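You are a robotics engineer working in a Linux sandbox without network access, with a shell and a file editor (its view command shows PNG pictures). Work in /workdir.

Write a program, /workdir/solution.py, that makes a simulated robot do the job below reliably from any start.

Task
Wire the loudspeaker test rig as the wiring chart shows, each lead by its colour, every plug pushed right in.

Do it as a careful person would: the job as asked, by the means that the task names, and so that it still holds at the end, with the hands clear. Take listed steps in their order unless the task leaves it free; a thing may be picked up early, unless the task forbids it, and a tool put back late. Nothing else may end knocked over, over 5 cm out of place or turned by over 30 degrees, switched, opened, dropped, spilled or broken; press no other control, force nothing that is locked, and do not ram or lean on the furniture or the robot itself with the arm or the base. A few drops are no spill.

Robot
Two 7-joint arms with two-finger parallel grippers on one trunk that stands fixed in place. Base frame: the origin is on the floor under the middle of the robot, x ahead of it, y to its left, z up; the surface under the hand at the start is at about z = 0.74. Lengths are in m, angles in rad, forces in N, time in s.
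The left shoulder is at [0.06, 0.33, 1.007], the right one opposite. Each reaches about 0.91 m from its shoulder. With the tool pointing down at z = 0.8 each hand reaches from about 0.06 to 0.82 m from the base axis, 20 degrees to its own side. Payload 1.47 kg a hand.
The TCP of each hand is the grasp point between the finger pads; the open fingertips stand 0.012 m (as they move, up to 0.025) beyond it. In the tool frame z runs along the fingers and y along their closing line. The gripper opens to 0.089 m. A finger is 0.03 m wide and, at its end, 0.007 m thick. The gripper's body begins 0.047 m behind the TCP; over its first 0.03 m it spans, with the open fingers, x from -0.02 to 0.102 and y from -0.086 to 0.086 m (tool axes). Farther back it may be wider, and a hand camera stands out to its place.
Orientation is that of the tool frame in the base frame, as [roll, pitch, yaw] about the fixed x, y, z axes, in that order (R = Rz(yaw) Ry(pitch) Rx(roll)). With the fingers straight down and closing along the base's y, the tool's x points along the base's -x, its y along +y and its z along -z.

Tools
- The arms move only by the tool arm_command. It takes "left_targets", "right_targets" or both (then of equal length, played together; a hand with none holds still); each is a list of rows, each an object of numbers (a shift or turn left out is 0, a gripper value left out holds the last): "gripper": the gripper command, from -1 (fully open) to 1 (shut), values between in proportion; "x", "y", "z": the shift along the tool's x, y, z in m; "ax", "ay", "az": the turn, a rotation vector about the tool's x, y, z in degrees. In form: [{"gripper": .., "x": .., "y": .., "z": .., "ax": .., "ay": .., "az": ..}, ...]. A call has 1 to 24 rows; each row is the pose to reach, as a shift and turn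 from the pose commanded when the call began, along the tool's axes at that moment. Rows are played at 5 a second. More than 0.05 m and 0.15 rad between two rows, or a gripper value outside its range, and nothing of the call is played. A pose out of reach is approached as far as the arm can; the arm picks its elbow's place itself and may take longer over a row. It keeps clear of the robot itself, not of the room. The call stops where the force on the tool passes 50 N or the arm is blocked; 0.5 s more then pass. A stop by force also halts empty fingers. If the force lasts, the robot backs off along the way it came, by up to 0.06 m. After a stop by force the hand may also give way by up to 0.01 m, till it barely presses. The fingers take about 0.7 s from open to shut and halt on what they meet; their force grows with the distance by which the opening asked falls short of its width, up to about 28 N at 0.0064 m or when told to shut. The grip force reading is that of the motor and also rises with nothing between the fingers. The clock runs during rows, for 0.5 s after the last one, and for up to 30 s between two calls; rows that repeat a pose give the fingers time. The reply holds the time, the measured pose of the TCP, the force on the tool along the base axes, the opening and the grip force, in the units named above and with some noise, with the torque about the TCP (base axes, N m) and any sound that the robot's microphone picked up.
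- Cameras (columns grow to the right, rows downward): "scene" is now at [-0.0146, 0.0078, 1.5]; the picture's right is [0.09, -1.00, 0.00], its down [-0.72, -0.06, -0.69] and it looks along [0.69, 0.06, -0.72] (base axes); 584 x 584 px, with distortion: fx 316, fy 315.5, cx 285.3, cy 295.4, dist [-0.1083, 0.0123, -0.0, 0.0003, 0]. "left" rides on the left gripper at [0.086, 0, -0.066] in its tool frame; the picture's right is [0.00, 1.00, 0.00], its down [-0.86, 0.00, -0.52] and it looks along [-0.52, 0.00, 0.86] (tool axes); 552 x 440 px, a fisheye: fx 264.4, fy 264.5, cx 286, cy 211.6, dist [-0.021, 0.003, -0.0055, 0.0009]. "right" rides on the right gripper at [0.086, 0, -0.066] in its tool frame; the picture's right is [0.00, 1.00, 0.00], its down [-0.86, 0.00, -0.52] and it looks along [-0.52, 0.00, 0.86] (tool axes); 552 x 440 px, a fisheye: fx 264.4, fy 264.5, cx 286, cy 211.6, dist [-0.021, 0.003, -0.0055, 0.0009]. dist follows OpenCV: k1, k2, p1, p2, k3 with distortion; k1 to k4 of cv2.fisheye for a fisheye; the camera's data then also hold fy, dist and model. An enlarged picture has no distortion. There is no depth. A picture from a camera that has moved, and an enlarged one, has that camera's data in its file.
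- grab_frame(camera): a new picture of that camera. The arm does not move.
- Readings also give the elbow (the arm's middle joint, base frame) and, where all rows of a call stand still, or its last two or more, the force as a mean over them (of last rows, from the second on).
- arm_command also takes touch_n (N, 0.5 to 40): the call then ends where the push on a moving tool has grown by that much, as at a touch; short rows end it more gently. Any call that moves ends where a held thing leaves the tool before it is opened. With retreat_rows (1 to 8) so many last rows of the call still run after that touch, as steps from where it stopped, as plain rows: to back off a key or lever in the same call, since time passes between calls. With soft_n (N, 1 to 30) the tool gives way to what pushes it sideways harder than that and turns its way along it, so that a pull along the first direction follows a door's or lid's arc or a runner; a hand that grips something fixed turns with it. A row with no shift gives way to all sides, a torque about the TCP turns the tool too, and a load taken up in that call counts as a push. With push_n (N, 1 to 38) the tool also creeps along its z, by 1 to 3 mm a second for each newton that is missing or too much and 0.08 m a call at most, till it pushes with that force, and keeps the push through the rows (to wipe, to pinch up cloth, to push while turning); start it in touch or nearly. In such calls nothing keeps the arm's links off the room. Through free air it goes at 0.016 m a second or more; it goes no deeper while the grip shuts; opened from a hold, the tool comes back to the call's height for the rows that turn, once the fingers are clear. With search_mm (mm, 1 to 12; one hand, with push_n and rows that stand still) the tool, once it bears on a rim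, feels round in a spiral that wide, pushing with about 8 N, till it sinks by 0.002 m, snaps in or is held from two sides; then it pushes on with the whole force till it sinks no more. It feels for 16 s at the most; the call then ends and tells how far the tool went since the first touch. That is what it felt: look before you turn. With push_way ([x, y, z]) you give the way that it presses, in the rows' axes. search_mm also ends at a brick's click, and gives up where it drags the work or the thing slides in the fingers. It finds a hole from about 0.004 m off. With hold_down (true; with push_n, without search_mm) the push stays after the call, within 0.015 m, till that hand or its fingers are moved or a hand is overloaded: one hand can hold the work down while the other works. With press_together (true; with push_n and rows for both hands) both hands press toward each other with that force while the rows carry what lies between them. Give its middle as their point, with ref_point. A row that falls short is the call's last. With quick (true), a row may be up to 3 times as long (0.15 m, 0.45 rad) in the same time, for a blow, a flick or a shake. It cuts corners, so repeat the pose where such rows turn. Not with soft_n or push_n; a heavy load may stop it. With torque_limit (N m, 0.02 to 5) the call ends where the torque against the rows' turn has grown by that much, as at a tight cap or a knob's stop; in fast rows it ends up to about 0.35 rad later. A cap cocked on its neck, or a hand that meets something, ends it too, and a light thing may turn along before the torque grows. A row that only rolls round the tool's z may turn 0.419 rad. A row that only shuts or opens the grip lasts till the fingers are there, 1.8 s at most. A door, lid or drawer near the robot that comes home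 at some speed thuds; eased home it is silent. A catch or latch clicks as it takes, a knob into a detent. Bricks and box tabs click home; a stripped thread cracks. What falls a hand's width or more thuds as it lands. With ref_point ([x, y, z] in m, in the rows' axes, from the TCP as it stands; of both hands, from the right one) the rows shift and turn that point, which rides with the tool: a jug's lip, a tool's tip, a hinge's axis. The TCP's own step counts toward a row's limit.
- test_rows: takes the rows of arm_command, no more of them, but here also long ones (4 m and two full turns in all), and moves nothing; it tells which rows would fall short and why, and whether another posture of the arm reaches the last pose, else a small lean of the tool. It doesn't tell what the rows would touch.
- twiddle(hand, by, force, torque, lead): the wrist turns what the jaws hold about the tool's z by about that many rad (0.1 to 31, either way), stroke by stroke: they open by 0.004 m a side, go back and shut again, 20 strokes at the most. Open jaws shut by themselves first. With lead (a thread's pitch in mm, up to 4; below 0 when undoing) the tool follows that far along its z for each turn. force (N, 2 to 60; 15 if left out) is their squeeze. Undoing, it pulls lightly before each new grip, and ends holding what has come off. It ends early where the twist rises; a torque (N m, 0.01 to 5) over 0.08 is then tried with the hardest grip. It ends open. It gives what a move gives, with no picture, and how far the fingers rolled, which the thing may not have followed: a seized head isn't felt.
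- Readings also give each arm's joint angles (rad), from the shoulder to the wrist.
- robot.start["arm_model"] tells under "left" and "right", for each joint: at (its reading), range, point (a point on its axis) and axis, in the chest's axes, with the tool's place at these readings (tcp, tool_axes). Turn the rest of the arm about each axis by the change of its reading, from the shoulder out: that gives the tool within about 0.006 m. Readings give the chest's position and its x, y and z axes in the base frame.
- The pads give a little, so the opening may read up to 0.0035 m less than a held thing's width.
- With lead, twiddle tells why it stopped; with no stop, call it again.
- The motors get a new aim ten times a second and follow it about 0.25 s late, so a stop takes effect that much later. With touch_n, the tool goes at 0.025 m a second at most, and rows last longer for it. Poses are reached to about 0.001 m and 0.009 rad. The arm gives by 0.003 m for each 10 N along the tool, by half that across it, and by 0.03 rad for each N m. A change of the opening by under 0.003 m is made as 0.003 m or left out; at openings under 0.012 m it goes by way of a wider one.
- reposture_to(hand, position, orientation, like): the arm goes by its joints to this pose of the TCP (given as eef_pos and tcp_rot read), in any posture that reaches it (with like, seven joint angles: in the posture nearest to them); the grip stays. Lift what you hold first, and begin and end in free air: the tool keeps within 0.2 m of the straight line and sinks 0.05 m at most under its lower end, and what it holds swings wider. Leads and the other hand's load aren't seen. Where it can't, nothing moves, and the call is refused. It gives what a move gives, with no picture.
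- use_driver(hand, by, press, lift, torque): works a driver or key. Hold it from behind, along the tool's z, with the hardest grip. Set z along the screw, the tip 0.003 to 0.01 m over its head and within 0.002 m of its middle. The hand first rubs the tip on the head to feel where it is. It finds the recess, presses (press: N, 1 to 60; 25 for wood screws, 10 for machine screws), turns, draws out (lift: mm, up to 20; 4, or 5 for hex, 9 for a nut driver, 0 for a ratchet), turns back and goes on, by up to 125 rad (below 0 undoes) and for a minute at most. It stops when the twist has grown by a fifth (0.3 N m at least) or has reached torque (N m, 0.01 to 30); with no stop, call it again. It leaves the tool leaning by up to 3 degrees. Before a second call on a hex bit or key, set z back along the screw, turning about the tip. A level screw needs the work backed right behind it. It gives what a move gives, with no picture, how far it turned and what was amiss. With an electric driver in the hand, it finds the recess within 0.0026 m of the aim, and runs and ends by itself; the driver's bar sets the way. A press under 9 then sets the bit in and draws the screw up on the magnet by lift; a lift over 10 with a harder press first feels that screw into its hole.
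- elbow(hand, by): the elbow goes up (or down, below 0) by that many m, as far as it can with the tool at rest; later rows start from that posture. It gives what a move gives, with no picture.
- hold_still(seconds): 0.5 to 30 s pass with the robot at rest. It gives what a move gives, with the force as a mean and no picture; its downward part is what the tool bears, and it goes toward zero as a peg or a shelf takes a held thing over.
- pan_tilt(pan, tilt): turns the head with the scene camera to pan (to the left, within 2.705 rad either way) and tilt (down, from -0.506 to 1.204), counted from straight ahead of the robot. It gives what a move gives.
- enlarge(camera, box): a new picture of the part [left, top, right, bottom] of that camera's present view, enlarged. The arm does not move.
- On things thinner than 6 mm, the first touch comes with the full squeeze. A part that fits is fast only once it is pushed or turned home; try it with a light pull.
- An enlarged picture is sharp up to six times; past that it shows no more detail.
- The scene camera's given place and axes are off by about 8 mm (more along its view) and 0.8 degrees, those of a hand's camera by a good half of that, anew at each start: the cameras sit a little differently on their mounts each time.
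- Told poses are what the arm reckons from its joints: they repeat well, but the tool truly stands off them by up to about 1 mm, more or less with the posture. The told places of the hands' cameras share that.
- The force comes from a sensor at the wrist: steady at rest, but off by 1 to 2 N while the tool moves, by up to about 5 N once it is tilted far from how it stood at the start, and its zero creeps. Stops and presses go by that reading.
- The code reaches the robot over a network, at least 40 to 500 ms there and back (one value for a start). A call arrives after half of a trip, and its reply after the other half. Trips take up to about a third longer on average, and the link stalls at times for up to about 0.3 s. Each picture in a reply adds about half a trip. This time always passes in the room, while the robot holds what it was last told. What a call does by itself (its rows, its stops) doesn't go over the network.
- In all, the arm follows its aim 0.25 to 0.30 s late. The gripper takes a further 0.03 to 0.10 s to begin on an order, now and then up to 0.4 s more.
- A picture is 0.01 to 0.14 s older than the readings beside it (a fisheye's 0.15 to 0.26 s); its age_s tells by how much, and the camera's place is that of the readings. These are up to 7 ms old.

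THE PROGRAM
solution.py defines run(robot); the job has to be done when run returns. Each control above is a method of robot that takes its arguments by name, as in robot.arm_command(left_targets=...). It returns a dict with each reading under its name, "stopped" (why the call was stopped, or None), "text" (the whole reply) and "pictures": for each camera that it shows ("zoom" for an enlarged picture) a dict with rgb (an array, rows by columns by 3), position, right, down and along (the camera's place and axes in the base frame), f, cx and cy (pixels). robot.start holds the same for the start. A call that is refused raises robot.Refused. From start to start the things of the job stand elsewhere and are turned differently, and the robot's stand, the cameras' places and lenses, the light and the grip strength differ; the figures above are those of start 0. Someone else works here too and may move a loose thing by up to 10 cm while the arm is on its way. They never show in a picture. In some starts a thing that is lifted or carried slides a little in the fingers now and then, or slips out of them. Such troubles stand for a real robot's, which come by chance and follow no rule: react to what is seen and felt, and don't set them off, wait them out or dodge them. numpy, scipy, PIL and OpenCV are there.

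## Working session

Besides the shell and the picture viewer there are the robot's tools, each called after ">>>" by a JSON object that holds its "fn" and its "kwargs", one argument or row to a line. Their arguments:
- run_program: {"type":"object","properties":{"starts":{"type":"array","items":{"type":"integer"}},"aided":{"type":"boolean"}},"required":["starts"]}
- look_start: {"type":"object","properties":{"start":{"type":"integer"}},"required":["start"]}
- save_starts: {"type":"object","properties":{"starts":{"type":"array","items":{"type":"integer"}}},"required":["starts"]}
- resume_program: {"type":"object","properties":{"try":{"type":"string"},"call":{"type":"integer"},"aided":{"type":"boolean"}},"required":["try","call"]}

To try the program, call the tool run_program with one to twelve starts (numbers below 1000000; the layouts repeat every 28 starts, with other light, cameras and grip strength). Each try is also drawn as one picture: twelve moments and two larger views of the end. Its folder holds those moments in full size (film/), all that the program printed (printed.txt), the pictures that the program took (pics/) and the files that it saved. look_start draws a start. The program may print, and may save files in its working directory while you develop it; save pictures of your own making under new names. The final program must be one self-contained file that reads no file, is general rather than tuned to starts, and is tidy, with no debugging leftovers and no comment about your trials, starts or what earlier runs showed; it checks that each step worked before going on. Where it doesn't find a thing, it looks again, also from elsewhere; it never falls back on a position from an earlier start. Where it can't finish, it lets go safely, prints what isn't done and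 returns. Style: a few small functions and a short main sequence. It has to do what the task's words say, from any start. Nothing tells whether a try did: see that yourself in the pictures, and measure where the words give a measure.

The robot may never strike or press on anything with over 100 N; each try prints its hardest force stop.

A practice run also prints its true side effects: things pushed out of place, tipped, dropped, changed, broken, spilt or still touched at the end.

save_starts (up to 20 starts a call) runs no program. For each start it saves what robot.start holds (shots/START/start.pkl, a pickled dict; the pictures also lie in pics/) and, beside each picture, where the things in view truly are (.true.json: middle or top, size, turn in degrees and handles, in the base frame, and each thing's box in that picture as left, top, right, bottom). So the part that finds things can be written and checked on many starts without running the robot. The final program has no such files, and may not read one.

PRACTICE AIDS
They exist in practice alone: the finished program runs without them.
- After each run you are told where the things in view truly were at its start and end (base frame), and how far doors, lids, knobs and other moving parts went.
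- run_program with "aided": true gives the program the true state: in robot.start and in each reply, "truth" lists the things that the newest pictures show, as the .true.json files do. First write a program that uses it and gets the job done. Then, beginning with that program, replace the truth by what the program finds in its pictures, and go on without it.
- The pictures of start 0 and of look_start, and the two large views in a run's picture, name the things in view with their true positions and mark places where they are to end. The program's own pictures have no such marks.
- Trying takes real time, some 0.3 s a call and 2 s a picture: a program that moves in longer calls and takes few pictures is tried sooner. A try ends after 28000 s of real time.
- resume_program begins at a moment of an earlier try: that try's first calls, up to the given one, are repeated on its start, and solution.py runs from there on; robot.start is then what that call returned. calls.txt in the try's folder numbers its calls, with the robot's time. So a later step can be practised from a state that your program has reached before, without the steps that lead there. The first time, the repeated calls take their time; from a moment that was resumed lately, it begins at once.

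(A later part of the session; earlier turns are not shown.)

```bash
cd /workdir/dev; cat src/00_head* src/10_geometry* src/20_arm*
```

```text
"""Wire the loudspeaker test rig as its chart shows.

The rig is found in the first pictures, a hand's camera is calibrated on its
sockets and the chart is read.  Then, lead by lead, each plug is found, taken
by its barrel, stood upright over its socket, aimed by sight and pushed home.
"""
from collections import namedtuple
from contextlib import suppress
from itertools import product

import cv2
import numpy as np
from scipy.ndimage import map_coordinates
from scipy.optimize import least_squares
from scipy.spatial.transform import Rotation

UP, NEVER = np.array([0.0, 0.0, 1.0]), np.inf

# The rig, in its own frame: u along the row of sockets from the first one,
# v toward the chart, w up from the lids.
SOCKET_U = np.array([0, 34, 99, 133, 167, 232, 266, 300, 334, 399, 433, 467]) / 1000
LIDS = [(-0.027, 0.061, (45, 80, 135)), (0.072, 0.194, (185, 180, 160)),
        (0.205, 0.361, (45, 45, 50)), (0.372, 0.494, (115, 130, 140))]
LID_FRONT, LID_BACK, RIG_HEIGHT = -0.041, 0.058, 0.046
TABLE_Z, WALL_V = 0.74, 0.50
CHART_AXES = np.array([[1, 0, 0], [0, 0.5, 0.866], [0, -0.866, 0.5]]).T
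CHART_FOOT, CHART_SIZE = np.array([0.01, 0.30, -RIG_HEIGHT]), (0.42, 0.30)

# The plugs: metal pin, coloured barrel, black strain relief.
BARREL = 0.028
STIFF_END, LEASH = 0.09, 0.32  # a lead drags like a stiff end with a string on it
ARCH = 0.1  # a lead's second plug is lifted by so much more, so that the cord stands up clear of the sockets
Kind = namedtuple('Kind', 'rgb radius pin pin_radius')
Plug = namedtuple('Plug', 'front axis')  # the middle of the barrel's front, and the way the pin points
KINDS = {'green': Kind((30, 130, 60), 0.006, 0.014, 0.00175),
         'white': Kind((220, 220, 220), 0.006, 0.014, 0.00175),
         'yellow': Kind((210, 165, 25), 0.006, 0.014, 0.00175),
         'purple': Kind((115, 50, 160), 0.006, 0.014, 0.00175),
         'red': Kind((185, 35, 35), 0.007, 0.030, 0.0032),
         'blue': Kind((30, 80, 185), 0.007, 0.030, 0.0032)}

# The hand, in the tool frame.
CAMERA_AT = np.array([0.086, 0.0, -0.066])
CAMERA_AXES = np.array([[0, 1, 0], [-0.8563, 0, -0.5165], [-0.5165, 0, 0.8563]]).T
FINGER_END, FINGER_HALF, FULL_GAP, CLEAR_GAP = 0.0245, 0.015, 0.089, 0.021
LEAN = np.radians(13)  # of the fingers over a plug's cord, so that the hand clears the lids with the plug upright
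HAND_BALLS = np.array(
    [(0, side * y, z, r) for side in (-1, 1) for y, z, r in
     [(0.012, 0, 0.008), (0.018, -0.025, 0.015), (0.05, -0.05, 0.017), (0.022, -0.09, 0.037), (0.015, -0.125, 0.037)]]
    + [(0, 0, -0.18, 0.045), (0, 0, -0.25, 0.05), (0.086, 0, -0.066, 0.022)])


class Trouble(Exception):
    """A step did not work."""


class Hemmed(Trouble):
    """A plug cannot be taken properly where it lies."""
# ---------------------------------------------------------------- geometry

def unit(v):
    return v / np.maximum(np.linalg.norm(v, axis=-1, keepdims=True), 1e-12)


def level(heading):
    """The level unit vector at this heading."""
    return np.stack([np.cos(heading), np.sin(heading), np.zeros_like(heading)], -1)


def heading_of(v):
    return np.arctan2(v[..., 1], v[..., 0])


def wrap(angle):
    return (angle + np.pi) % (2 * np.pi) - np.pi


def tool_axes(pose):
    """A pose is x, y, z, the heading of the camera's side, the fingers' tilt that way, and their roll to the left."""
    out, tilt, roll = level(pose[..., 3]), pose[..., 4:5], pose[..., 5:]
    up = np.cos(roll) * UP - np.sin(roll) * np.cross(UP, out)
    x = np.cos(tilt) * out + np.sin(tilt) * up
    z = np.sin(tilt) * out - np.cos(tilt) * up
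    return np.stack([x, np.cross(z, x), z], -1)


def pose_with(point, at, heading, tilt, roll=0.0):
    """The pose that brings a point of the tool frame to a place."""
    pose = np.concatenate([at, np.stack(np.broadcast_arrays(heading, tilt, roll), -1)], -1)
    pose[..., :3] -= tool_axes(pose) @ point
    return pose


def shifted(pose, by):
    return pose + np.r_[by, 0, 0, 0]


def between(start, end, step, swing):
    """Poses on the straight way from `start` to `end`, no more than `step` metres and `swing` radians apart."""
    change = end - start
    size = max(np.linalg.norm(change[..., :3], axis=-1).max() / step,
               np.linalg.norm(change[..., 3:], axis=-1).max() / swing)
    return [start + t * change for t in np.linspace(0, 1, int(size) + 2)[1:]]


def turn(vector):
    return Rotation.from_rotvec(vector).as_matrix()


def turn_of(matrix):
    return Rotation.from_matrix(matrix).as_rotvec()


def climb(score, start, spread, rounds=7, count=160):
    """Maximise `score`, which rates many rows of parameters at once."""
    random = np.random.default_rng(0)
    mean, cover = np.array(start, float), np.diag(np.square(spread))
    for _ in range(rounds):
        tries = random.multivariate_normal(mean, cover, count, method='cholesky')
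        tries[0] = mean
        best = tries[np.argsort(-score(tries))[:count // 8]]
        mean, cover = best.mean(0), 0.8 * np.cov(best.T) + 0.2 * cover
    return mean, score(mean[None])[0]


def project(picture, points):
    """The pixels at which a picture shows these points."""
    d = points - picture['position']
    x, y, z = d @ picture['right'], d @ picture['down'], d @ picture['along']
    k, r = picture.get('dist'), np.hypot(x, y) + 1e-12
    if picture.get('model') == 'fisheye':
        t = np.arctan2(r, z)
        bent = t * np.polyval([k[3], k[2], k[1], k[0], 1], t * t)
    else:
        bent = r / np.maximum(z, 1e-6)
        if k is not None:
            bent = bent * np.polyval([k[4], k[1], k[0], 1], bent * bent)
    return np.stack([picture['cx'] + picture['f'] * bent * x / r,
                     picture['cy'] + picture.get('fy', picture['f']) * bent * y / r], -1)


def within(picture, points, border=0):
    pixels, size = project(picture, points), np.array(picture['rgb'].shape[1::-1])
    return np.all((pixels > border) & (pixels < size - 1 - border), -1)


def sample(image, pixels):
    """Values of an image at a two-dimensional array of pixels; zero outside it."""
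    return cv2.remap(image, np.clip(pixels, -9, 9999).astype(np.float32), None, cv2.INTER_LINEAR)


def plane(origin, across, along, first, second):
    """A grid of points: `first` steps along `across` by column, `second` along `along` by row."""
    return origin + first[None, :, None] * across + second[:, None, None] * along


def remount(picture, error):
    """The picture with its camera shifted and turned by `error`, in the camera's axes."""
    axes = np.column_stack([picture['right'], picture['down'], picture['along']])
    right, down, along = (axes @ turn(error[3:])).T
    return dict(picture, position=picture['position'] + axes @ error[:3], right=right, down=down, along=along)
# ---------------------------------------------------------------- arms

class Chain:
    """An arm's kinematics, for many postures at once."""

    def __init__(self, start, side):
        model, chest = start['arm_model'][side], np.array(start['chest axes'])
        self.zero, self.limits = np.array(model['at']), np.array(model['range']).T
        self.points = np.array(model['point']) @ chest + start['chest position']
        self.axes = unit(np.array(model['axis']) @ chest)
        self.tcp = np.array(model['tcp']) @ chest + start['chest position']
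        self.tool = (np.array(model['tool_axes']) @ chest).T
        self.cross = np.array([np.cross(np.eye(3), axis) for axis in self.axes])

    def forward(self, q):
        """The tool's place and axes, and each joint's point and axis."""
        angle = (q - self.zero)[..., None, None]
        turns = np.eye(3) + np.sin(angle) * self.cross + (1 - np.cos(angle)) * (self.cross @ self.cross)
        axes, shift, points, joints = np.eye(3), np.zeros((len(q), 3)), [], []
        for i in range(7):
            points.append(axes @ self.points[i] + shift)
            axes = axes @ turns[:, i]
            joints.append(axes @ self.axes[i])
            shift = points[i] - axes @ self.points[i]
        return axes @ self.tcp + shift, axes @ self.tool, np.stack(points, 1), np.stack(joints, 1)

    def follow(self, q, poses, steps=3):
        """The postures at which the least joint motion from `q` reaches these poses, and by how much they miss."""
        wanted = tool_axes(poses)
        for step in range(steps + 1):
            tcp, tool, points, joints = self.forward(q)
            miss = np.hstack([poses[:, :3] - tcp, 0.3 * turn_of(wanted @ tool.swapaxes(1, 2))])
            if step < steps:
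                rates = np.concatenate([np.cross(joints, tcp[:, None] - points), 0.3 * joints], 2)
                square = rates.swapaxes(1, 2) @ rates + 3e-4 * np.eye(6)
                change = (rates @ np.linalg.solve(square, miss[..., None]))[..., 0]
                change *= np.minimum(1, 0.4 / (np.abs(change).max(1, keepdims=True) + 1e-9))
                q = np.clip(q + change, *self.limits)
        return q, np.linalg.norm(miss, axis=1)

    def reach(self, poses, swings=0):
        """Postures for these poses, with the elbow swung to the side by so much, and by how much they miss."""
        hand, bearings = self.axes[0, 2].round(), heading_of(poses[:, :3] - self.points[0])
        q = np.tile([0, 0, 0, 1.9, 0, 1.2, 0], (len(poses), 1))
        q[:, 0], q[:, 2], q[:, 6] = hand * bearings + swings, -swings, wrap(hand * (bearings - poses[:, 3]))
        return self.follow(q, poses, 16)

    def postures(self, pose):
        """Postures for a pose, with the elbow swung to several sides."""
        q, miss = self.reach(np.tile(pose, (9, 1)), np.linspace(-1.2, 1.2, 9))
        return q[miss < 0.001]

    def balls(self, q):
        """Centres and radii of balls that cover the arm and the hand, without the fingertips."""
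        tcp, tool, points, joints = self.forward(q)
        elbow, wrist = points[:, 3], points[:, 5]
        bend = wrist + joints[:, 4] * np.sum((elbow - wrist) * joints[:, 4], 1, keepdims=True)
        links = [elbow + 0.065 * joints[:, 3], elbow - 0.065 * joints[:, 3], bend, (bend + wrist) / 2, wrist]
        hand = tcp[:, None] + HAND_BALLS[:, :3] @ tool.swapaxes(1, 2)
        return np.concatenate([np.stack(links, 1), hand], 1), np.r_[0.055, 0.055, 0.055, 0.06, 0.06, HAND_BALLS[:, 3]]


class Arm:
    """One arm with its hand and camera."""

    def __init__(self, robot, side):
        self.robot, self.side = robot, side
        self.chain = Chain(robot.start, side)
        self.reading = robot.start
        self.lens = robot.start['pictures'][side]
        self.mount_error, self.cast = np.zeros(6), np.ones(3)

    def read(self, name):
        return np.array(self.reading[f'{self.side}_{name}'])

    @property
    def axes(self):
        return Rotation.from_euler('xyz', self.read('tcp_rot')).as_matrix()

    @property
    def pose(self):
        x, y, z = self.axes.T
        return np.r_[self.read('eef_pos'), heading_of(np.cross(UP, y)), np.arctan2(x[2], -z[2]), -np.arcsin(y[2])]

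    def at(self, point):
        """Where a point of the tool frame is."""
        return self.read('eef_pos') + self.axes @ point

    def ask(self, control, **arguments):
        try:
            return getattr(self.robot, control)(**arguments)
        except self.robot.Refused as refusal:
            raise Trouble(str(refusal))

    def play(self, poses, gap=None, **options):
        """Run through these poses, one a row; tells whether the hand was stopped."""
        poses, tool = np.array(poses), self.axes
        steps = np.hstack([(poses[:, :3] - self.pose[:3]) @ tool, np.degrees(turn_of(tool.T @ tool_axes(poses)))])
        rows = [dict(zip(('x', 'y', 'z', 'ax', 'ay', 'az'), step)) for step in steps.tolist()]
        if gap is not None:
            rows[0]['gripper'] = float(1 - 2 * gap / FULL_GAP)
        self.reading = self.ask('arm_command', **{f'{self.side}_targets': rows}, **options)
        return bool(self.reading['stopped'])

    def move(self, *way, gap=None, step=0.04):
        """Go straight from pose to pose and come to rest."""
        way = joined(self.pose, way)
        poses = [pose for leg in zip(way, way[1:]) for pose in between(*leg, step, 0.13)] + [way[-1]]
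        for part in np.array_split(poses, (len(poses) + 21) // 22):
            q = self.read('joint angles')[None]  # DEV
            for pose in part: q = self.chain.follow(q, pose[None])[0]  # DEV
            stopped = self.play(part, gap)
            log('   move', self.side, len(part), 'off', ((self.pose - part[-1])[:3] * 1000).round(1), 'q', self.read('joint angles').round(2), 'elbow', self.read('elbow').round(2), 'unforeseen', np.abs(q[0] - self.read('joint angles')).max().round(2), 'near', NOW['near'](self))  # DEV
            if stopped or np.linalg.norm(self.pose[:3] - part[-1, :3]) > 0.015:
                raise Trouble(f'the {self.side} arm did not get there')
            gap = None

    def shift(self, by, **options):
        self.move(shifted(self.pose, by), **options)

    def feel(self, by, force, step=0.003):
        """Go by this much or until the hand is pushed back with `force`; tells whether it was."""
        step = max(step, np.linalg.norm(by) / 23)
        return self.play(between(self.pose, shifted(self.pose, by), step, 1), touch_n=force)

    def nudge(self, by):
        """Ask for a small shift, whatever the hand is pressed against; tells whether the hand was stopped."""
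        return self.play([shifted(self.pose, by)] * 2)

    def grip(self, gap):
        self.play([self.pose], gap)

    def swing(self, pose, posture):
        """Go by the joints to a pose, in the given posture."""
        self.reading = self.ask('reposture_to', hand=self.side, position=pose[:3].tolist(), like=posture.tolist(),
                                orientation=Rotation.from_matrix(tool_axes(pose)).as_euler('xyz').tolist())
        log('   swing', self.side, 'off', (self.pose - pose)[:3] * 1000, 'q', self.read('joint angles').round(2), 'dq', (self.read('joint angles') - posture).round(2), 'elbow', self.read('elbow').round(2))  # DEV
        if self.reading['stopped']:
            raise Trouble(f'the {self.side} arm was stopped')

    def camera(self):
        """The hand's camera as the robot would tell it."""
        right, down, along = (self.axes @ CAMERA_AXES).T
        return dict(self.lens, position=self.at(CAMERA_AT), right=right, down=down, along=along)

    def snap(self, points, margin=12):
        """An enlarged picture of these points, as it comes."""
        pixels = project(remount(self.camera(), self.mount_error), np.asarray(points))
        size = np.array(self.lens['rgb'].shape[1::-1])
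        half = np.clip(np.ptp(pixels, axis=0).max() / 2 + margin, 46, 200)
        middle = np.clip((pixels.min(0) + pixels.max(0)) / 2, half, size - half)
        box = np.r_[middle - half, middle + half].round().astype(int)
        return self.ask('enlarge', camera=self.side, box=box.tolist())['pictures']['zoom']

    def look(self, points, margin=12):
        """An enlarged picture of these points, with the camera's true place and its colour cast."""
        return dict(remount(self.snap(points, margin), self.mount_error), cast=self.cast)


def joined(start, way):
    """The way from `start` on, with headings that turn the short way round."""
    way = np.vstack([start, way])
    way[:, 3] = np.unwrap(way[:, 3])
    return way
```

```bash
cd /workdir/dev; cat src/30_rig* src/40_survey*
```

```text
# ---------------------------------------------------------------- the rig and the room round it

class Rig:
    """The row of boxes with its sockets, and the room that is left round it."""

    def __init__(self, origin, heading):
        self.put(origin, heading)
        self.chart = CHART_FOOT - [0.05, 0, 0], CHART_SIZE[0] + 0.15
        self.filled, self.mistaken, self.home_u = {}, [], 0.22

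    def put(self, origin, heading):
        self.origin, self.heading, self.axes = np.array(origin), heading, turn(heading * UP)
        self.sockets = self.at(SOCKET_U[:, None] * [1, 0, 0])

    def at(self, local):
        return self.origin + np.asarray(local) @ self.axes.T

    def local(self, points):
        return (points - self.origin) @ self.axes

    def pose(self, u, v, w, heading=0.0, tilt=0.0):
        """A pose in the rig's frame; at heading 0 the camera is on the side away from the chart."""
        return np.r_[self.at([u, v, w]), self.heading - np.pi / 2 + heading, tilt, 0]

    @property
    def home(self):
        return self.pose(self.home_u, 0.12, 0.23)

    def distance(self, points):
        """How far these points are from the table, the wall and all that stands there."""
        def from_box(p, low, high):
            return np.linalg.norm(np.maximum(np.maximum(low - p, p - high), 0), axis=-1)
        p, (foot, width) = self.local(points), self.chart
        gaps = [p[..., 2] + RIG_HEIGHT, WALL_V - p[..., 1],
                from_box(p, [LIDS[0][0], LID_FRONT, -1], [LIDS[-1][1], LID_BACK, 0]),
                from_box(p, [LIDS[-1][1] + 0.035, -0.1, -1], [2, 1, 0]),
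                from_box((p - foot) @ CHART_AXES, [0, 0, -0.15], [width, CHART_SIZE[1], 0])]
        gaps += [from_box(p, [SOCKET_U[i], 0, 0], [SOCKET_U[i], 0, 0.04]) - 0.007 for i in self.filled]
        return np.min(gaps, 0)


def nearness(arm, rig, q, miss=0):
    """How near postures come to things, the joints' ends and the end of reach: 1 is too near."""
    centres, radii = arm.chain.balls(q)
    play = np.minimum(q - arm.chain.limits[0], arm.chain.limits[1] - q)
    return np.column_stack([np.exp((radii - rig.distance(centres)) / (0.2 * radii)), np.exp(-(play - 0.01) / 0.1),
                            np.exp((0.55 - q[:, 3]) / 0.2), np.zeros(len(q)) + miss / 0.002])


def plan(arm, rig, ways, costs, reluctance, leeway):
    """The best of these ways, which begin at one pose: its number and a posture to swing to first."""
    ways, now = np.array([joined(arm.pose, way) for way in ways]), arm.read('joint angles')
    q, worst, limit = now[None], 0, np.maximum(leeway, 1.1 * nearness(arm, rig, now[None]))
    for pose in between(ways[0, 0], ways[0, 1], 0.06, 0.3):
        q, miss = arm.chain.follow(q, pose[None])
        worst = np.maximum(worst, nearness(arm, rig, q, miss))
    postures = arm.chain.postures(ways[0, 1]) if reluctance < NEVER else np.zeros((0, 7))
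    worst = np.vstack([worst] + [nearness(arm, rig, np.linspace(now, end, 13)[1:]).max(0) for end in postures])
    effort = np.r_[0, reluctance + 0.1 * np.abs(postures - now).max(1, initial=0)]
    starts = np.vstack([q, postures])
    start, way = np.nonzero(np.tile(np.all(worst < limit, 1, keepdims=True), len(ways)))
    q, worst = starts[start], worst[start]
    for leg in range(1, ways.shape[1] - 1):
        for poses in between(ways[:, leg], ways[:, leg + 1], 0.06, 0.3):
            if len(q):
                q, miss = arm.chain.follow(q, poses[way])
                worst = np.maximum(worst, nearness(arm, rig, q, miss))
                start, way, q, worst = (x[np.all(worst < limit, 1)] for x in (start, way, q, worst))
    if not len(q):
        raise Trouble(f'the {arm.side} arm has no clear way')
    cost = worst.sum(1) + effort[start] + (costs + np.zeros(len(ways)))[way]
    best = cost.argmin()
    log('  plan', cost[best].round(2), way[best], 'of', len(ways), 'swing' * bool(start[best]), {k: v for k, v in enumerate(worst[best].round(1).tolist()) if v > 0.1})  # DEV
    NOW['cost'] = cost[best], worst[best]  # DEV
    return way[best], starts[start[best]] if start[best] else None


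def set_out(arm, rig, ways, costs=0, reluctance=0.15, leeway=1.0):
    """Go to where the ways begin, in a posture that suits the best of them; gives its number."""
    best, posture = plan(arm, rig, ways, costs, reluctance, leeway)
    if posture is not None:
        arm.swing(ways[best][0], posture)
        best, _ = plan(arm, rig, ways, costs, NEVER, 1.2 * leeway)
    if np.abs(wrap(arm.pose - ways[best][0])).max() > 0.01:
        arm.move(ways[best][0])
    return best


def park(arm, rig):
    """Take the hand up and out to its own side."""
    shoulder, pose = arm.chain.points[0], arm.pose
    above, ways = np.r_[pose[:2], max(pose[2], 1.08), pose[3:]], []
    for bearing in np.sign(shoulder[1]) * np.arange(0.6, -0.7, -0.2):
        turned = bearing - heading_of(pose[:3] - shoulder)
        ways.append([above, np.r_[shoulder + 0.38 * level(bearing) + 0.12 * UP, pose[3] + turned, 0, 0]])
    arm.move(*ways[set_out(arm, rig, ways, np.arange(len(ways)), NEVER)])


def go_home(arm, rig):
    """Bring the open hand to its place over the leads, where the upper arm leans out a little."""
    while np.linalg.norm(rig.home[:2] - arm.chain.points[0, :2]) < 0.54:
        rig.home_u += 0.01
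    inward = (rig.home - arm.pose)[:3] * [1, 1, 0]
    rise = rig.home[2] + 0.06 * (rig.local(arm.pose[:3])[1] > 0.25) - arm.pose[2]
    for leeway in 1, 2, np.inf:
        with suppress(Trouble):
            if rise > 0.01:
                ways = [[arm.pose, shifted(arm.pose, rise * UP + share * inward)] for share in (0, 0.25, 0.5, 1)]
                arm.move(ways[set_out(arm, rig, ways, np.arange(4), NEVER, leeway)][1])
                rise = 0
            set_out(arm, rig, [[rig.home]], leeway=leeway)
            if arm.read('finger_gap') < 0.08:
                arm.grip(FULL_GAP)
            return
    raise Trouble(f'the {arm.side} arm has no clear way back')
# ---------------------------------------------------------------- finding the rig and reading the chart

def match_lids(pictures, step=0.005):
    """The score and the rig of the best fit of the four lids to the pictures as seen from above."""
    u, v = np.meshgrid(np.arange(-0.045, 0.51, step), np.arange(-0.06, 0.08, step))
    pattern = np.full(u.shape + (3,), 135, np.float32)
    for first, last, rgb in LIDS:
        pattern[(u > first) & (u < last) & (v > LID_FRONT) & (v < LID_BACK)] = rgb
    vivid = np.float32(2 * np.eye(3) - 0.5)
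    middle, span = np.array([0.55, 0, TABLE_Z + RIG_HEIGHT]), np.arange(-0.65, 0.65, step)
    best = -1, None
    for heading in np.radians(np.arange(-90, 90, 2.0)):
        axes = turn(heading * UP)
        grid = plane(middle, axes[:, 0], axes[:, 1], span, span)
        scores = [cv2.matchTemplate(sample(p['rgb'], project(p, grid)) @ vivid, pattern @ vivid, cv2.TM_CCOEFF_NORMED)
                  for p in pictures]
        score = np.sum(np.clip(scores, 0, 1) ** 2, 0)
        if score.max() > best[0]:
            corner = grid[np.unravel_index(score.argmax(), score.shape)]
            best = score.max(), Rig(corner - axes @ [u[0, 0], v[0, 0], 0], heading)
    return best


def find_rig(robot):
    """Where the rig roughly is; the head looks round if the first pictures do not show it."""
    pictures = list(robot.start['pictures'].values())
    for pan in (0.0, -0.5, 0.5, None):
        score, rig = match_lids(pictures)
        if score > 0.55:
            return rig
        if pan is not None:
            robot.pan_tilt(pan=pan, tilt=0.85)
            pictures = pictures[:3] + [robot.grab_frame(camera='scene')['pictures']['scene']]
    raise Trouble('the rig was not found')


def ringness(picture, grid, radius):
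    """For each point of a grid, how much the picture round it consists of rings, from 0 to 1."""
    grey = cv2.GaussianBlur(sample(picture['rgb'], project(picture, grid)).mean(2, dtype=np.float32), (0, 0), 0.7)
    n = round(radius / np.linalg.norm(grid[0, 1] - grid[0, 0]))
    band = np.ceil(np.hypot(*np.mgrid[-n:n + 1, -n:n + 1])).clip(1)

    def mean(image, mask):
        return cv2.filter2D(image, -1, np.float32(mask / mask.sum()))
    middle = mean(grey, band <= n)
    rings = sum((band == k).sum() * (mean(grey, band == k) - middle) ** 2 for k in range(1, n + 1))
    whole = cv2.erode(np.uint8(within(picture, grid)), np.uint8(band <= n), borderValue=0)
    return whole * rings / (band <= n).sum() / (mean(grey * grey, band <= n) - middle ** 2 + 20)


def find_socket(picture, guess, reach, radius=0.0085, step=0.0003):
    """The middle of the socket near `guess`, at its height, or None."""
    span = np.arange(-1, 1, step / (reach + radius)) * (reach + radius)
    score = ringness(picture, plane(guess, *np.eye(3)[:2], span, span), radius)
    row, column = np.unravel_index(score.argmax(), score.shape)
    near = score[row - 1:row + 2, column - 1:column + 2]
    NOW['ring'] = score.max()  # DEV
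    if score.max() < 0.55 or near.min() <= 0:
        return None
    fine = [(a - c) / (2 * (a - 2 * b + c)) for a, b, c in (near[1], near[:, 1])]
    return guess + np.r_[span[[column, row]] + step * np.array(fine), 0]


def find_row(pictures, rig, step=0.001):
    """Shift and turn the rig so that its sockets fall on rings."""
    u, v = np.arange(-0.06, 0.53, step), np.arange(-0.06, 0.06, step)
    score = np.max([ringness(p, plane(rig.origin, *rig.axes.T[:2], u, v), 0.0085) for p in pictures], 0)
    score = cv2.dilate(score, np.ones((3, 3)))
    across, share = np.arange(-0.044, 0.045, 0.002), SOCKET_U / SOCKET_U[-1]
    ends = np.array(list(product(np.arange(-0.03, 0.031, 0.002), np.arange(-0.018, 0.019, 0.006), across, across)))
    start, stretch, first, last = ends.T[..., None]
    columns, rows = SOCKET_U + start + stretch * (share - 0.5), first + (last - first) * share
    total = score[np.rint((rows - v[0]) / step).astype(int), np.rint((columns - u[0]) / step).astype(int)].mean(1)
    start, _, first, last = ends[total.argmax()]
    log('row', total.max(), ends[total.argmax()])  # DEV
    if total.max() < 0.4:
        raise Trouble('the sockets were not found')
    rig.put(rig.at([start, first, 0]), rig.heading + (last - first) / SOCKET_U[-1])


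def adjust(arm, rig, pictures, reach):
    """Fit the camera's mount and the sockets to the rings in the pictures; gives the misses in metres."""
    seen = []
    for picture in pictures:
        true = remount(picture, arm.mount_error)
        found = {i: find_socket(true, rig.sockets[i], reach) for i in np.flatnonzero(within(true, rig.sockets))}
        found = {i: place for i, place in found.items() if place is not None}
        if found:
            places = np.array(list(found.values()))
            scale = ((places - true['position']) @ true['along'])[:, None] / true['f']
            seen.append((picture, list(found), project(true, places), scale))
    if not seen:
        raise Trouble('the sockets were not found')

    def misses(x):
        rig.put(x[6:9], x[9])
        return np.concatenate([(project(remount(picture, x[:6]), rig.sockets[which]) - pixels) * scale
                               for picture, which, pixels, scale in seen]).ravel()
    fit = least_squares(lambda x: np.r_[misses(x) / 0.0003, x[:3] / 0.006, x[3:6] / 0.008,
                                        (x[8] - TABLE_Z - RIG_HEIGHT) / 0.004],
                        np.r_[arm.mount_error, rig.origin, rig.heading], loss='soft_l1', x_scale=0.001)
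    arm.mount_error = fit.x[:6]
    log('adjust', [len(s[1]) for s in seen], (fit.x[:6] * 1000).round(1), fit.x[6:10], np.percentile(np.abs(misses(fit.x)), [50, 90, 100]) * 1000)  # DEV
    return np.abs(misses(fit.x))


def calibrate(arm, rig):
    """Find the sockets and the true mount of the hand's camera, from several sides."""
    pictures = [arm.snap(rig.sockets[part], 40) for part in (slice(0, 4), slice(4, 8), slice(8, 12))]
    find_row([remount(p, arm.mount_error) for p in pictures], rig)
    adjust(arm, rig, pictures, 0.012)
    for u, v, w, heading, tilt in [(0.10, 0.0, 0.09, -1.2, 0), (0.15, 0.05, 0.07, 0, 1.2),
                                   (0.32, 0.05, 0.07, 0, 1.2), (0.36, 0.0, 0.09, 1.2, 0)]:
        changes = np.array(list(product([0, -0.4, 0.4, -0.8, 0.8], [1, 0.7, 0.3], [0, -0.08, 0.08])))
        ways = [[rig.home, rig.pose(u + du, v, w, heading + turned, tilt * share)] for turned, share, du in changes]
        arm.move(ways[set_out(arm, rig, ways, np.abs(changes - [0, 1, 0]) @ [2, 4, 4])][1])
        nearest = np.argsort(np.linalg.norm(rig.sockets - arm.at([0, 0, 0.05]), axis=1))[:4]
        pictures.append(arm.snap(rig.sockets[nearest], 25))
        adjust(arm, rig, pictures, 0.012)
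        arm.move(rig.home)
    misses = adjust(arm, rig, pictures, 0.003)
    dump('calib', pictures=pictures, error=arm.mount_error, origin=rig.origin, heading=rig.heading, sockets=rig.sockets)  # DEV
    if np.sum(misses < 0.001) < 30:
        raise Trouble("the hand's camera could not be calibrated")
    table = plane(rig.at([0.1, 0.08, -RIG_HEIGHT]), *rig.axes.T[:2], *np.tile(np.arange(0, 0.2, 0.004), (2, 1)))
    picture = arm.look(table.reshape(-1, 3))
    grey = np.median(sample(picture['rgb'], project(picture, table)), (0, 1))
    arm.cast = grey / grey.mean()


def chart_dots(picture, rig, step=0.001):
    """The colours and the places of the chart's twelve dots."""
    axes, u, up = rig.axes @ CHART_AXES, np.arange(-0.1, 0.56, step), np.arange(0.13, 0.25, step)
    grid = plane(rig.at(CHART_FOOT), axes[:, 0], axes[:, 1], u, up)
    discs = cv2.dilate(ringness(picture, grid, 0.014), np.ones((3, 3)))
    share = SOCKET_U / SOCKET_U[-1]
    heights = np.arange(0.14, 0.24, 0.002)
    rows = np.array([(start, width, height - rise, height + rise) for start, width, height, rise in product(
        np.arange(-0.09, 0.14, 0.002), np.arange(0.34, 0.41, 0.003), heights, np.arange(-0.008, 0.009, 0.004))])
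    columns = np.rint((rows[:, :1] + rows[:, 1:2] * share - u[0]) / step).astype(int)
    lines = np.rint((rows[:, 2:3] + (rows[:, 3:] - rows[:, 2:3]) * share - up[0]) / step).astype(int)
    best = discs[lines, columns].mean(1).argmax()
    flat = cv2.GaussianBlur(sample(picture['rgb'], project(picture, grid)), (0, 0), 2)
    log('chart', discs[lines[best], columns[best]].round(2), rows[best])  # DEV
    return flat[lines[best], columns[best]] / picture['cast'], grid[lines[best], columns[best]]


def read_chart(arm, rig):
    """Which two sockets each colour joins; also notes where the chart stands."""
    for u, tilt in (0.22, -0.8), (0.14, -0.6), (0.30, -0.6), (0.22, -0.3):
        way = [rig.home, rig.pose(u, 0.12, 0.23, 0, tilt)]
        set_out(arm, rig, [way])
        arm.move(way[1])
        picture = arm.look(rig.at([[-0.06, 0.39, 0.11], [0.54, 0.39, 0.11]]), 0)
        dump('chart', pictures=[picture], origin=rig.origin, heading=rig.heading)  # DEV
        arm.move(rig.home)
        colours, places = chart_dots(picture, rig)
        wanted = chroma(np.array([kind.rgb for kind in KINDS.values()]))
        nearest = np.linalg.norm(chroma(colours)[:, None] - 0.85 * wanted, axis=2).argmin(1)
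        wiring = {colour: np.flatnonzero(nearest == k).tolist() for k, colour in enumerate(KINDS)}
        if all(len(sockets) == 2 for sockets in wiring.values()):
            rig.chart = np.r_[rig.local(places[[0, -1]])[:, 0].mean() - 0.225, CHART_FOOT[1:]], 0.45
            return wiring
    raise Trouble('the chart could not be read')
```

```bash
cd /workdir/dev; cat src/50_plugs* src/60_choose*
```

```text
# ---------------------------------------------------------------- seeing plugs

def chroma(rgb):
    """Colours without their brightness."""
    return (rgb + 6) / (rgb + 6).sum(-1, keepdims=True) - 1 / 3


def features(picture, colour):
    """For each pixel: how much it has this plug colour, and the logarithms of its red, green and blue."""
    rgb = cv2.GaussianBlur(picture['rgb'].astype(np.float32), (0, 0), 1.0) / np.float32(picture['cast'])
    found, wanted = chroma(rgb), chroma(np.float32(KINDS[colour].rgb))
    if colour == 'white':
        size = 2 * min(round(0.017 * picture['f'] / (picture['position'][2] - TABLE_Z)), 100) + 1
        ground = cv2.medianBlur(np.uint8(rgb.max(2).clip(0, 255)), size)
        tint = np.clip(np.log((rgb.mean(2) + 8) / (ground + 8.0)) / 0.25, -0.3, 1)
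        tint *= np.clip(2 - np.linalg.norm(found, axis=2) / 0.04, 0, 1)
    else:
        along = found @ unit(wanted)
        aside = np.linalg.norm(found - along[..., None] * unit(wanted), axis=2)
        tint = np.clip(1.8 * (along - 1.3 * aside) / np.linalg.norm(wanted), 0, 1)
    return np.dstack([tint, np.log(rgb + 8)]).astype(np.float32)


def spot_plugs(pictures, colour, middle, axes, size):
    """How much a plug seems to lie at each of many places and headings round `middle`: scores, places, headings."""
    u, v = (np.arange(-n // 2 - 34, n // 2 + 34) / 1000 for n in np.rint(np.array(size) * 1000))
    grid, headings, total = plane(middle, *axes.T[:2], u, v), np.arange(0, 2 * np.pi, np.pi / 16), []
    for picture in pictures:
        view = cv2.GaussianBlur(sample(features(picture, colour), project(picture, grid)), (0, 0), 1.2)
        view[~within(picture, grid, 3)] = np.nan
        tint, light, scores = view[..., 0], view[..., 1:].max(2), []
        for c, s in zip(np.cos(headings), np.sin(headings)):
            def at(image, *places):
                steps = [(round(34 + a * s + b * c), round(34 + a * c - b * s)) for a, b in places]
                return np.array([image[i:i + len(v) - 68:2, j:j + len(u) - 68:2] for i, j in steps])
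            barrel = at(tint, *product((-8, 0, 8), (-3.5, 3.5)))
            round_it = at(tint, (-6, 12), (6, 12), (-6, -12), (6, -12), (22, 5), (22, -5), (-21, 0))
            fill = np.clip((barrel.mean(0) + barrel.min(0)) / 2 - round_it, -0.5, 1).mean(0).clip(0)
            dark = at(light, (-21, 10), (-21, -10), (0, 0)).mean(0) - at(light, (-19, 0), (-21, 0)).mean(0)
            cord = np.fmax.reduce(at(tint, *product((-31,), (-6, -3, 0, 3, 6))), initial=0)
            scores.append(fill * np.clip(dark / 0.6, 0, 1) * np.clip(0.5 + cord, 0, 1))
        total.append(scores)
    total = np.array(total)
    total = np.nansum(total, 0) / np.isfinite(total).sum(0).clip(1)
    return total, grid[34:-34:2, 34:-34:2], headings + heading_of(axes[:, 0])


def peaks(scores, places, headings, least):
    """The separate best places of such a map, as scores and plugs."""
    best, found = scores.max(0), []
    while best.max() > least and len(found) < 6:
        where = np.unravel_index(best.argmax(), best.shape)
        axis = level(headings[scores[:, where[0], where[1]].argmax()])
        found.append((best.max(), Plug(places[where] + axis * BARREL / 2, axis)))
        best[np.linalg.norm(places - places[where], axis=2) < 0.025] = 0
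    return found


def outline(kind, fronts, axes, eye):
    """Points on the outlines of plugs as seen from `eye`, their outward normals, and which part each is of."""
    sight = unit(fronts - axes * BARREL / 2 - eye)
    away = np.sum(axes * sight, 1, keepdims=True)
    side, ahead = unit(np.cross(axes, sight)), unit(axes - away * sight)
    bulge, marks = np.sign(away) * unit(away * axes - sight), []

    def edge(part, radius, *distances):
        for distance, sign in product(distances, (-1, 1)):
            marks.append((fronts + distance * axes + sign * radius * side, sign * side, part))

    def rim(part, radius, distance, bend, facing, *shares):
        for share in np.r_[shares, np.negative(shares)]:
            rest = np.sqrt(1 - share ** 2)
            marks.append((fronts + distance * axes + radius * (share * side + bend * rest * bulge),
                          unit(bend * facing * share * np.abs(away) * side + facing * rest * ahead), part))
    edge('barrel', kind.radius, *np.linspace(-BARREL + 0.002, -0.002, 6))
    rim('front', kind.radius - 0.0005, -0.0002, 1, 1, 0.15, 0.45, 0.75)
    rim('barrel', kind.radius - 0.0005, 0.0004 - BARREL, -1, -1, 0.78, 0.88)
    rim('neck', np.where(away > 0, 0.00375, -kind.radius), -BARREL, 1, -1, 0.15, 0.45)
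    edge('relief', 0.0033, -BARREL - 0.0045)
    edge('relief', 0.0030, -BARREL - 0.0075)
    edge('pin', kind.pin_radius, *(kind.pin * np.array([0.55, 0.8])))
    rim('pin', kind.pin_radius / 2, kind.pin, 1, 1, 0.3)
    points, normals, parts = zip(*marks)
    return np.stack(points, 1), np.stack(normals, 1), np.array(parts)


def outline_steps(picture, image, kind, fronts, axes, blur):
    """By how much the image is higher inside these plugs' outlines than outside, and the part at each point."""
    points, normals, parts = outline(kind, fronts, axes, picture['position'])
    inside, outside = (sample(image, project(picture, points + sign * blur * normals)) for sign in (-1, 1))
    return (inside - outside) * within(picture, points)[..., None], parts


def lying_score(picture, image, kind, fronts, axes, blur):
    """How well the picture shows these plugs from the side, where their colour stands out."""
    step, parts = outline_steps(picture, image, kind, fronts, axes, blur)
    tint, light, any_edge = step[..., 0], step[..., 1:].mean(2), np.linalg.norm(step[..., 1:], axis=2)
    return np.select([parts == 'relief', parts == 'pin'], [np.tanh(-light / 0.5), np.tanh(any_edge / 0.5)],
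                     0.7 * np.tanh(1.2 * tint) + 0.3 * np.tanh(any_edge / 0.8)).mean(1)


def upright_score(picture, image, kind, fronts, axes, also):
    """How well the picture shows these plugs from behind: by the relief, the front's edge and one more part."""
    step, parts = outline_steps(picture, image[..., 1:], kind, fronts, axes, 0.00035)
    edge = np.linalg.norm(step, axis=2)
    edge /= edge + 0.25
    return (0.27 * np.tanh(step[:, parts == 'neck'].max(2)).mean(1) + 0.33 * edge[:, parts == 'front'].mean(1)
            + 0.12 * np.tanh(-step[:, parts == 'relief'].max(2) / 0.6).mean(1) + 0.28 * edge[:, parts == also].mean(1))


def fit_plug(pictures, colour, guess):
    """The plug that best fits the outlines in the pictures, and its score."""
    views = [(picture, features(picture, colour)) for picture in pictures]

    def plugs(x):
        axes = level(x[:, 3]) * np.cos(x[:, 4:]) - UP * np.sin(x[:, 4:])
        return x[:, :3] + axes * BARREL / 2, axes
    x = np.r_[guess.front - guess.axis * BARREL / 2, heading_of(guess.axis), np.arcsin(-guess.axis[2])]
    for blur, spread in (0.0025, 1.0), (0.0012, 0.4), (0.0005, 0.15):
        x, score = climb(lambda x: np.mean([lying_score(*view, KINDS[colour], *plugs(x), blur) for view in views], 0),
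                         x, spread * np.array([0.003, 0.003, 0.004, 0.15, 0.25]))
    front, axis = plugs(x[None])
    return score, Plug(front[0], axis[0])


def fit_held(arm, picture, colour, guess):
    """The score and the plug between the fingers, which may have slid along its axis or turned, in the tool frame."""
    image, axes, tcp = features(picture, colour), arm.axes, arm.pose[:3]

    def plugs(x):
        slide, aside, lean, skew = x[:, :1], x[:, 1:2], x[:, 2] + np.arcsin(guess.axis[2]), x[:, 3]
        axis = unit(np.column_stack([-np.cos(lean), skew, np.sin(lean)]))
        pivot = (guess.front + (slide - 0.02) * guess.axis) * [1, 0, 1] + aside * [0, 1, 0]
        return pivot + 0.02 * axis, axis

    def score(x):
        front, axis = plugs(x)
        seen = upright_score(picture, image, KINDS[colour], tcp + front @ axes.T, axis @ axes.T, 'pin')
        return seen - 0.02 * np.log1p(np.square(x / [0.003, 0.002, 0.06, 0.015])).sum(1)
    grid = np.array(list(product(np.arange(-0.01, 0.01, 0.0004), np.arange(-0.0028, 0.003, 0.0007),
                                 np.arange(-0.25, 0.25, 0.0125), (-0.045, 0, 0.045))))
    scores = np.concatenate([score(part) for part in np.array_split(grid, 4)])
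    x, best = climb(score, grid[scores.argmax()], [0.0003, 0.0004, 0.008, 0.01], 5)
    front, axis = plugs(x[None])
    return best, Plug(front[0], axis[0])


def crossed(picture, place):
    """Whether a coloured cord runs across the socket at this place."""
    disc = place + np.arange(1, 10)[:, None, None] / 1000 * level(np.arange(0, 2 * np.pi, 0.2))
    colours = chroma(sample(picture['rgb'], project(picture, disc)) / picture['cast'])
    return np.mean(np.linalg.norm(colours, axis=2) > 0.22) > 0.04


def standing(picture, colour, place):
    """By how much the plug in the socket at this place stands proud."""
    heights = np.arange(-0.003, KINDS[colour].pin, 0.0002)
    fronts, axes = place + heights[:, None] * UP, np.tile(-UP, (len(heights), 1))
    scores = upright_score(picture, features(picture, colour), KINDS[colour], fronts, axes, 'barrel')
    log('  standing', colour, round(heights[scores.argmax()] * 1000, 1), round(scores.max(), 2))  # DEV
    dump('seat', pictures=[picture], colour=colour, socket=place, height=heights[scores.argmax()])  # DEV
    return heights[scores.argmax()]
# ---------------------------------------------------------------- choosing the next plug and its way

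Job = namedtuple('Job', 'colour plug socket roll facing tow')
Way = namedtuple('Way', 'home aside above grasp lifted towed halfway gate seat away risen end')


def nominal_hold(kind):
    """How a plug is meant to lie in the tool frame."""
    axis, below = np.array([-np.cos(LEAN), 0, np.sin(LEAN)]), np.array([np.sin(LEAN), 0, np.cos(LEAN)])
    return Plug([FINGER_HALF, 0, FINGER_END] + 0.033 * axis - (kind.radius - 0.0008) * below, axis)


def grasp_pose(kind, plug, roll):
    tilt = np.arcsin(-plug.axis[..., 2]) - LEAN
    return pose_with(nominal_hold(kind).front, plug.front, heading_of(-plug.axis), tilt, roll)


def seat_pose(hold, socket, heading):
    """The pose at which a plug held like this is upright and right in."""
    return pose_with(hold.front, socket, heading, np.arccos(hold.axis[2]))


def wiring_way(rig, job, heading, bend):
    """From home down to a plug, with it into its socket, and home again."""
    kind, home = KINDS[job.colour], rig.home + [0, 0, 0, job.facing, 0, 0]
    grasp = grasp_pose(kind, job.plug, job.roll)
    seat = seat_pose(nominal_hold(kind), rig.sockets[job.socket], home[3] + heading)
    back, above = -level(seat[3]), shifted(grasp, 0.07 * UP)
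    side = level(grasp[3] + np.pi / 2)
    aside = shifted(above, 0.06 * side * np.sign(side @ (rig.home - grasp)[:3]) + 0.03 * UP)
    towed = shifted(above, job.tow)
    gate = shifted(seat, (kind.pin + 0.03) * UP + 0.035 * back)
    halfway = np.r_[0.43 * (towed[:3] + gate[:3]) + 0.14 * rig.home[:3] - 0.008 * UP, seat[3] + bend, 0.3, 0]
    away = shifted(seat, 0.045 * back + 0.03 * UP)
    risen = np.r_[away[:3] + 0.04 * back + 0.08 * UP, away[3], 0.6, 0]
    if job.facing:  # the hand has to cross the row of plugs
        halfway[:3], gate = seat[:3] + 0.12 * UP - 0.05 * back, shifted(seat, 0.1 * UP + 0.01 * back)
        risen[2] = rig.home[2]
    return Way(home, aside, above, grasp, above, towed, halfway, gate, seat, away, risen, home)


def wiring_ways(rig, job):
    """The ways on which a job may be done, and what speaks against each."""
    choices = list(product(np.radians(np.arange(-45, 61, 15)), (-0.5, 0.3)))
    return [wiring_way(rig, job, *choice) for choice in choices], 0.3 * np.abs(choices)[:, 0]


def survey(arm, rig, u, tilt):
    """Pictures of the table and the boxes from a pose near home, to which the hand comes back."""
    if tilt:
        pose = rig.pose(u, 0.08, 0.23, 0, tilt)
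        set_out(arm, rig, [[rig.home, pose]])
        arm.move(pose)
    front, back = (-0.16, 0.16) if tilt else (0.02, 0.33)
    pictures = [arm.look(rig.at([[u, front, -0.04], [u + 0.26, back, -0.04]]), 0) for u in (-0.09, 0.12, 0.33)]
    dump('survey', pictures=pictures, origin=rig.origin, heading=rig.heading)  # DEV
    if tilt:
        arm.move(rig.home)
    return pictures


def loose_plugs(pictures, rig, colour, count, known=()):
    """Up to `count` plugs that lie behind the boxes, or else on them or before them."""
    found = list(known)
    for v, w, depth in (0.205, -0.038, 0.3), (0.008, 0.008, 0.1), (-0.095, -0.038, 0.1):
        if len(found) < count:
            for score, plug in peaks(*spot_plugs(pictures, colour, rig.at([0.245, v, w]), rig.axes, (0.68, depth)), 0.5):
                taken = [other.front for other in found] + [rig.sockets[i] for i in rig.filled]
                taken += [place for seen_as, place in rig.mistaken if seen_as == colour]
                if all(np.linalg.norm((plug.front - place)[:2]) > 0.014 for place in taken):
                    found.append(plug)
                    log('  found', colour, round(float(score), 2), (rig.local(plug.front) * 1000).round()[:2], round(np.degrees(heading_of(plug.axis) - rig.heading)))  # DEV
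    return found[:count]


class Table:
    """A map of the leads that lie behind the boxes, with one cell to the millimetre."""
    CORNER, SIZE = np.array([-90, 50]), np.array([680, 300])

    def __init__(self, pictures, rig, plugs):
        self.rig, self.plugs = rig, plugs
        spans = (np.arange(first, first + size) / 1000 for first, size in zip(self.CORNER, self.SIZE))
        grid = plane(rig.at([0, 0, 0.003 - RIG_HEIGHT]), *rig.axes.T[:2], *spans)
        self.leads, self.covered = {}, {}
        for colour, own in plugs.items():
            seen = np.uint8(np.max([sample(features(p, colour)[..., 0], project(p, grid)) for p in pictures], 0) > 0.4)
            for plug in own:
                self.draw(seen, plug, KINDS[colour].pin, -0.045, 1, 7)
            for other in plugs.keys() - {colour}:
                for plug in plugs[other]:
                    self.draw(seen, plug, KINDS[other].pin, 0, 0, 3)
            pieces = cv2.connectedComponents(seen)[1]
            ends = {self.read(pieces, plug.front - 0.014 * plug.axis) for plug in own}
            self.leads[colour], self.covered[colour] = np.isin(pieces, list(ends - {0})), len(ends) > 1
        self.room = {colour: self.room_round(colour) for colour in plugs}

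    def cell(self, points):
        return np.clip(np.rint(self.rig.local(points)[..., :2] * 1000).astype(int) - self.CORNER, 0, self.SIZE - 1)

    def read(self, image, points):
        return image[tuple(self.cell(points).T[::-1])]

    def draw(self, image, plug, first, last, value, width):
        cv2.line(image, *self.cell(plug.front + np.outer([first, last], plug.axis)).tolist(), value, width)

    def room_round(self, colour):
        """For each cell, how far the nearest other lead or the end of the free table is."""
        others = np.ones(self.SIZE[::-1])
        others[10:250, 15:610] = 0
        others += sum(lead for other, lead in self.leads.items() if other != colour)
        return cv2.distanceTransform(np.uint8(others == 0), cv2.DIST_L2, 3).clip(0, 100) / 1000


def trailed(hold, poses, places):
    """Where a lead's other plug is dragged to while the held one goes through these poses; for many ways at once."""
    for leg in zip(poses, poses[1:]):
        for pose in between(*leg, 0.03, 0.4):
            anchors = pose[:, :3] + tool_axes(pose) @ (hold.front - STIFF_END * hold.axis)
            leash = np.sqrt(np.clip(LEASH ** 2 - (anchors[:, 2:] - places[:, 2:]) ** 2, 0, None))
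            reach = (places - anchors) * [1, 1, 0]
            places = places - unit(reach) * np.clip(np.linalg.norm(reach, axis=1, keepdims=True) - leash, 0, None)
    return places


def awkwardness(arm, rig, kind, plugs, roll=0.0):
    """How hard it would be to take each of these plugs."""
    grasps = grasp_pose(kind, plugs, roll)
    near = [nearness(arm, rig, *arm.chain.reach(poses))[:, 5:].max(1) for poses in (grasps, shifted(grasps, 0.07 * UP))]
    return np.max(near, 0).clip(0, 5) + 80 * np.clip(-0.035 - rig.local(plugs.front)[:, 0], 0, None)


def best_roll(arm, rig, kind, plug, most):
    """The roll at which the hand best reaches a plug and keeps clear of things; a rolled hand takes it less deep."""
    rolls, plugs = np.linspace(-most, most, 9), Plug(*(np.tile(part, (9, 1)) for part in plug))
    return rolls[(awkwardness(arm, rig, kind, plugs, rolls) + 0.6 * np.abs(rolls) / most).argmin()]


def towings(arm, rig, job, other, table):
    """The job with the tows that best leave the lead's other plug where it can be taken, each with its cost."""
    kind, along, socket = KINDS[job.colour], unit(job.plug.axis * [1, 1, 0]), rig.sockets[job.socket]
    tows = np.array(list(product(np.arange(-0.08, 0.21, 0.04), (0, 0.04, 0.08, 0.14), (0, 0.08, 0.14, 0.2))))
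    jobs = [job._replace(tow=tow) for tow in tows @ [along, rig.axes[:, 1], UP]]
    ways = Way(*np.array([joined(rig.home, wiring_way(rig, job, 0, 0))[1:] for job in jobs]).swapaxes(0, 1))
    poses = [ways.lifted, ways.towed, ways.halfway, ways.gate, shifted(ways.seat, (kind.pin + 0.022) * UP)]
    places = trailed(nominal_hold(kind), poses, np.tile(other.front, (len(jobs), 1)))
    outward, moved = (places - socket) * [1, 1, 0], np.linalg.norm(places - other.front, axis=1, keepdims=True)
    slack = np.clip(0.25 - np.linalg.norm(outward, axis=1, keepdims=True), 0, None)
    outcomes = [places + slack * other.axis, places + 0.1 * moved * other.axis + 0.01 * unit(outward),
                places - 0.1 * moved * rig.axes[:, 1]]
    costs = 3 * np.linalg.norm(tows, axis=1) + 15 * slack[:, 0] + 3 * (outward @ other.axis < 0)
    costs += sum(awkwardness(arm, rig, kind, Plug(place, unit(outward))) for place in outcomes)
    costs += 80 * np.clip(0.025 - table.read(table.room[job.colour], places), 0, None)
    costs += 20 * (nearness(arm, rig, *arm.chain.reach(ways.towed))[:, 5:].max(1) > 1)
    NOW.setdefault('trail', {}).update({id(jobs[k].tow): (rig.local(places[k]) * 1000).round()[:2] for k in range(len(jobs))})  # DEV
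    return [(costs[k], jobs[k]) for k in np.argsort(costs)[:3]]


def finger_room(table, colour, plugs):
    """How much room the fingers have beside each of these plugs."""
    return np.min([table.read(table.room[colour], plugs.front + along * plugs.axis + aside * np.cross(UP, plugs.axis))
                   for along, aside in product((-0.008, -0.02, -0.032), (-0.013, 0.013))], 0)


def better_place(arm, rig, table, job):
    """The shift that would leave a job's plug where the fingers have room and the arm reaches it well."""
    steps = np.arange(-0.09, 0.091, 0.015)
    shifts = np.array(list(product(steps, steps, [0])))
    plugs, size = Plug(job.plug.front + shifts, np.tile(job.plug.axis, (len(shifts), 1))), np.linalg.norm(shifts, axis=1)
    costs = awkwardness(arm, rig, KINDS[job.colour], plugs) - 100 * finger_room(table, job.colour, plugs).clip(0, 0.018)
    return shifts[(costs + 10 * size + 9 * (size < 0.01)).argmin()]


def possible_jobs(arm, rig, table, colour, sockets, failed):
    """The jobs that a lead offers, with their costs: half-done leads first, then those on top and in front."""
    plugs = sorted(table.plugs[colour], key=lambda plug: rig.local(plug.front)[0])
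    rolls = [best_roll(arm, rig, KINDS[colour], plug, 0.12) for plug in plugs]
    facings = (0,) if rig.local(arm.chain.points[0])[1] > 0 else (0, np.pi)
    for (k, plug), (n, socket), facing in product(enumerate(plugs), enumerate(sockets), facings):
        job = Job(colour, plug, socket, rolls[k], facing, np.zeros(3))
        cost = 10 * len(sockets) + 30 * np.mean([rig.local(p.front)[1] for p in plugs]) + 8 * table.covered[colour]
        cost += 500 * max(0, 0.007 - finger_room(table, colour, plug)) + 5 * abs(job.roll) + 0.5 * facing
        cost += sum(3 + 2 * (other.socket == socket) for other in failed if other.colour == colour)
        if len(plugs) < 2:
            for share in 1, 0.5, 0:
                yield cost + 10 * (len(sockets) - 1) + 2 * (1 - share), job._replace(tow=share * ARCH * UP)
        else:  # a lead whose ends change sides loops down over the sockets beside it
            yield from ((cost + 4 * (k != n) + more, job) for more, job in towings(arm, rig, job, plugs[1 - k], table))


def look_round(arm, rig, empty):
    """The table with a loose plug for each empty socket, looked for from further places where one is missing."""
    plugs, views = {colour: [] for colour in empty}, []
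    for u, tilt in (0, 0), (0.16, 0.4), (0.34, 0.4):
        if any(len(found) < len(empty[colour]) for colour, found in plugs.items()):
            views.append(survey(arm, rig, u, tilt))
            plugs = {colour: loose_plugs(views[-1], rig, colour, len(empty[colour]), found)
                     for colour, found in plugs.items()}
    if not any(plugs.values()):
        rig.mistaken.clear()
        raise Trouble('no loose plug was found')
    return Table(views[0], rig, plugs)


def choose(arm, rig, jobs, costs):
    """The best job for which the arm has a way; the arm takes up a posture for it."""
    log('  jobs', [(round(float(c), 1), j.colour[0], round(rig.local(j.plug.front)[0] * 1000), j.socket, round(float(j.roll), 2), 'R' * bool(j.facing)) for c, j in zip(costs[:12], jobs)])  # DEV
    for leeway, first, facing in product((1, 1.5), range(0, len(jobs), 6), (0, np.pi)):
        options = [(job, way, cost + more) for job, cost in zip(jobs[first:first + 6], costs[first:])
                   if job.facing == facing for way, more in zip(*wiring_ways(rig, job))]
        with suppress(Trouble):
            if options:
                some, ways, totals = zip(*options)
                return some[set_out(arm, rig, ways, np.array(totals), leeway=leeway)]
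    raise Hemmed('no plug lay within reach')
```

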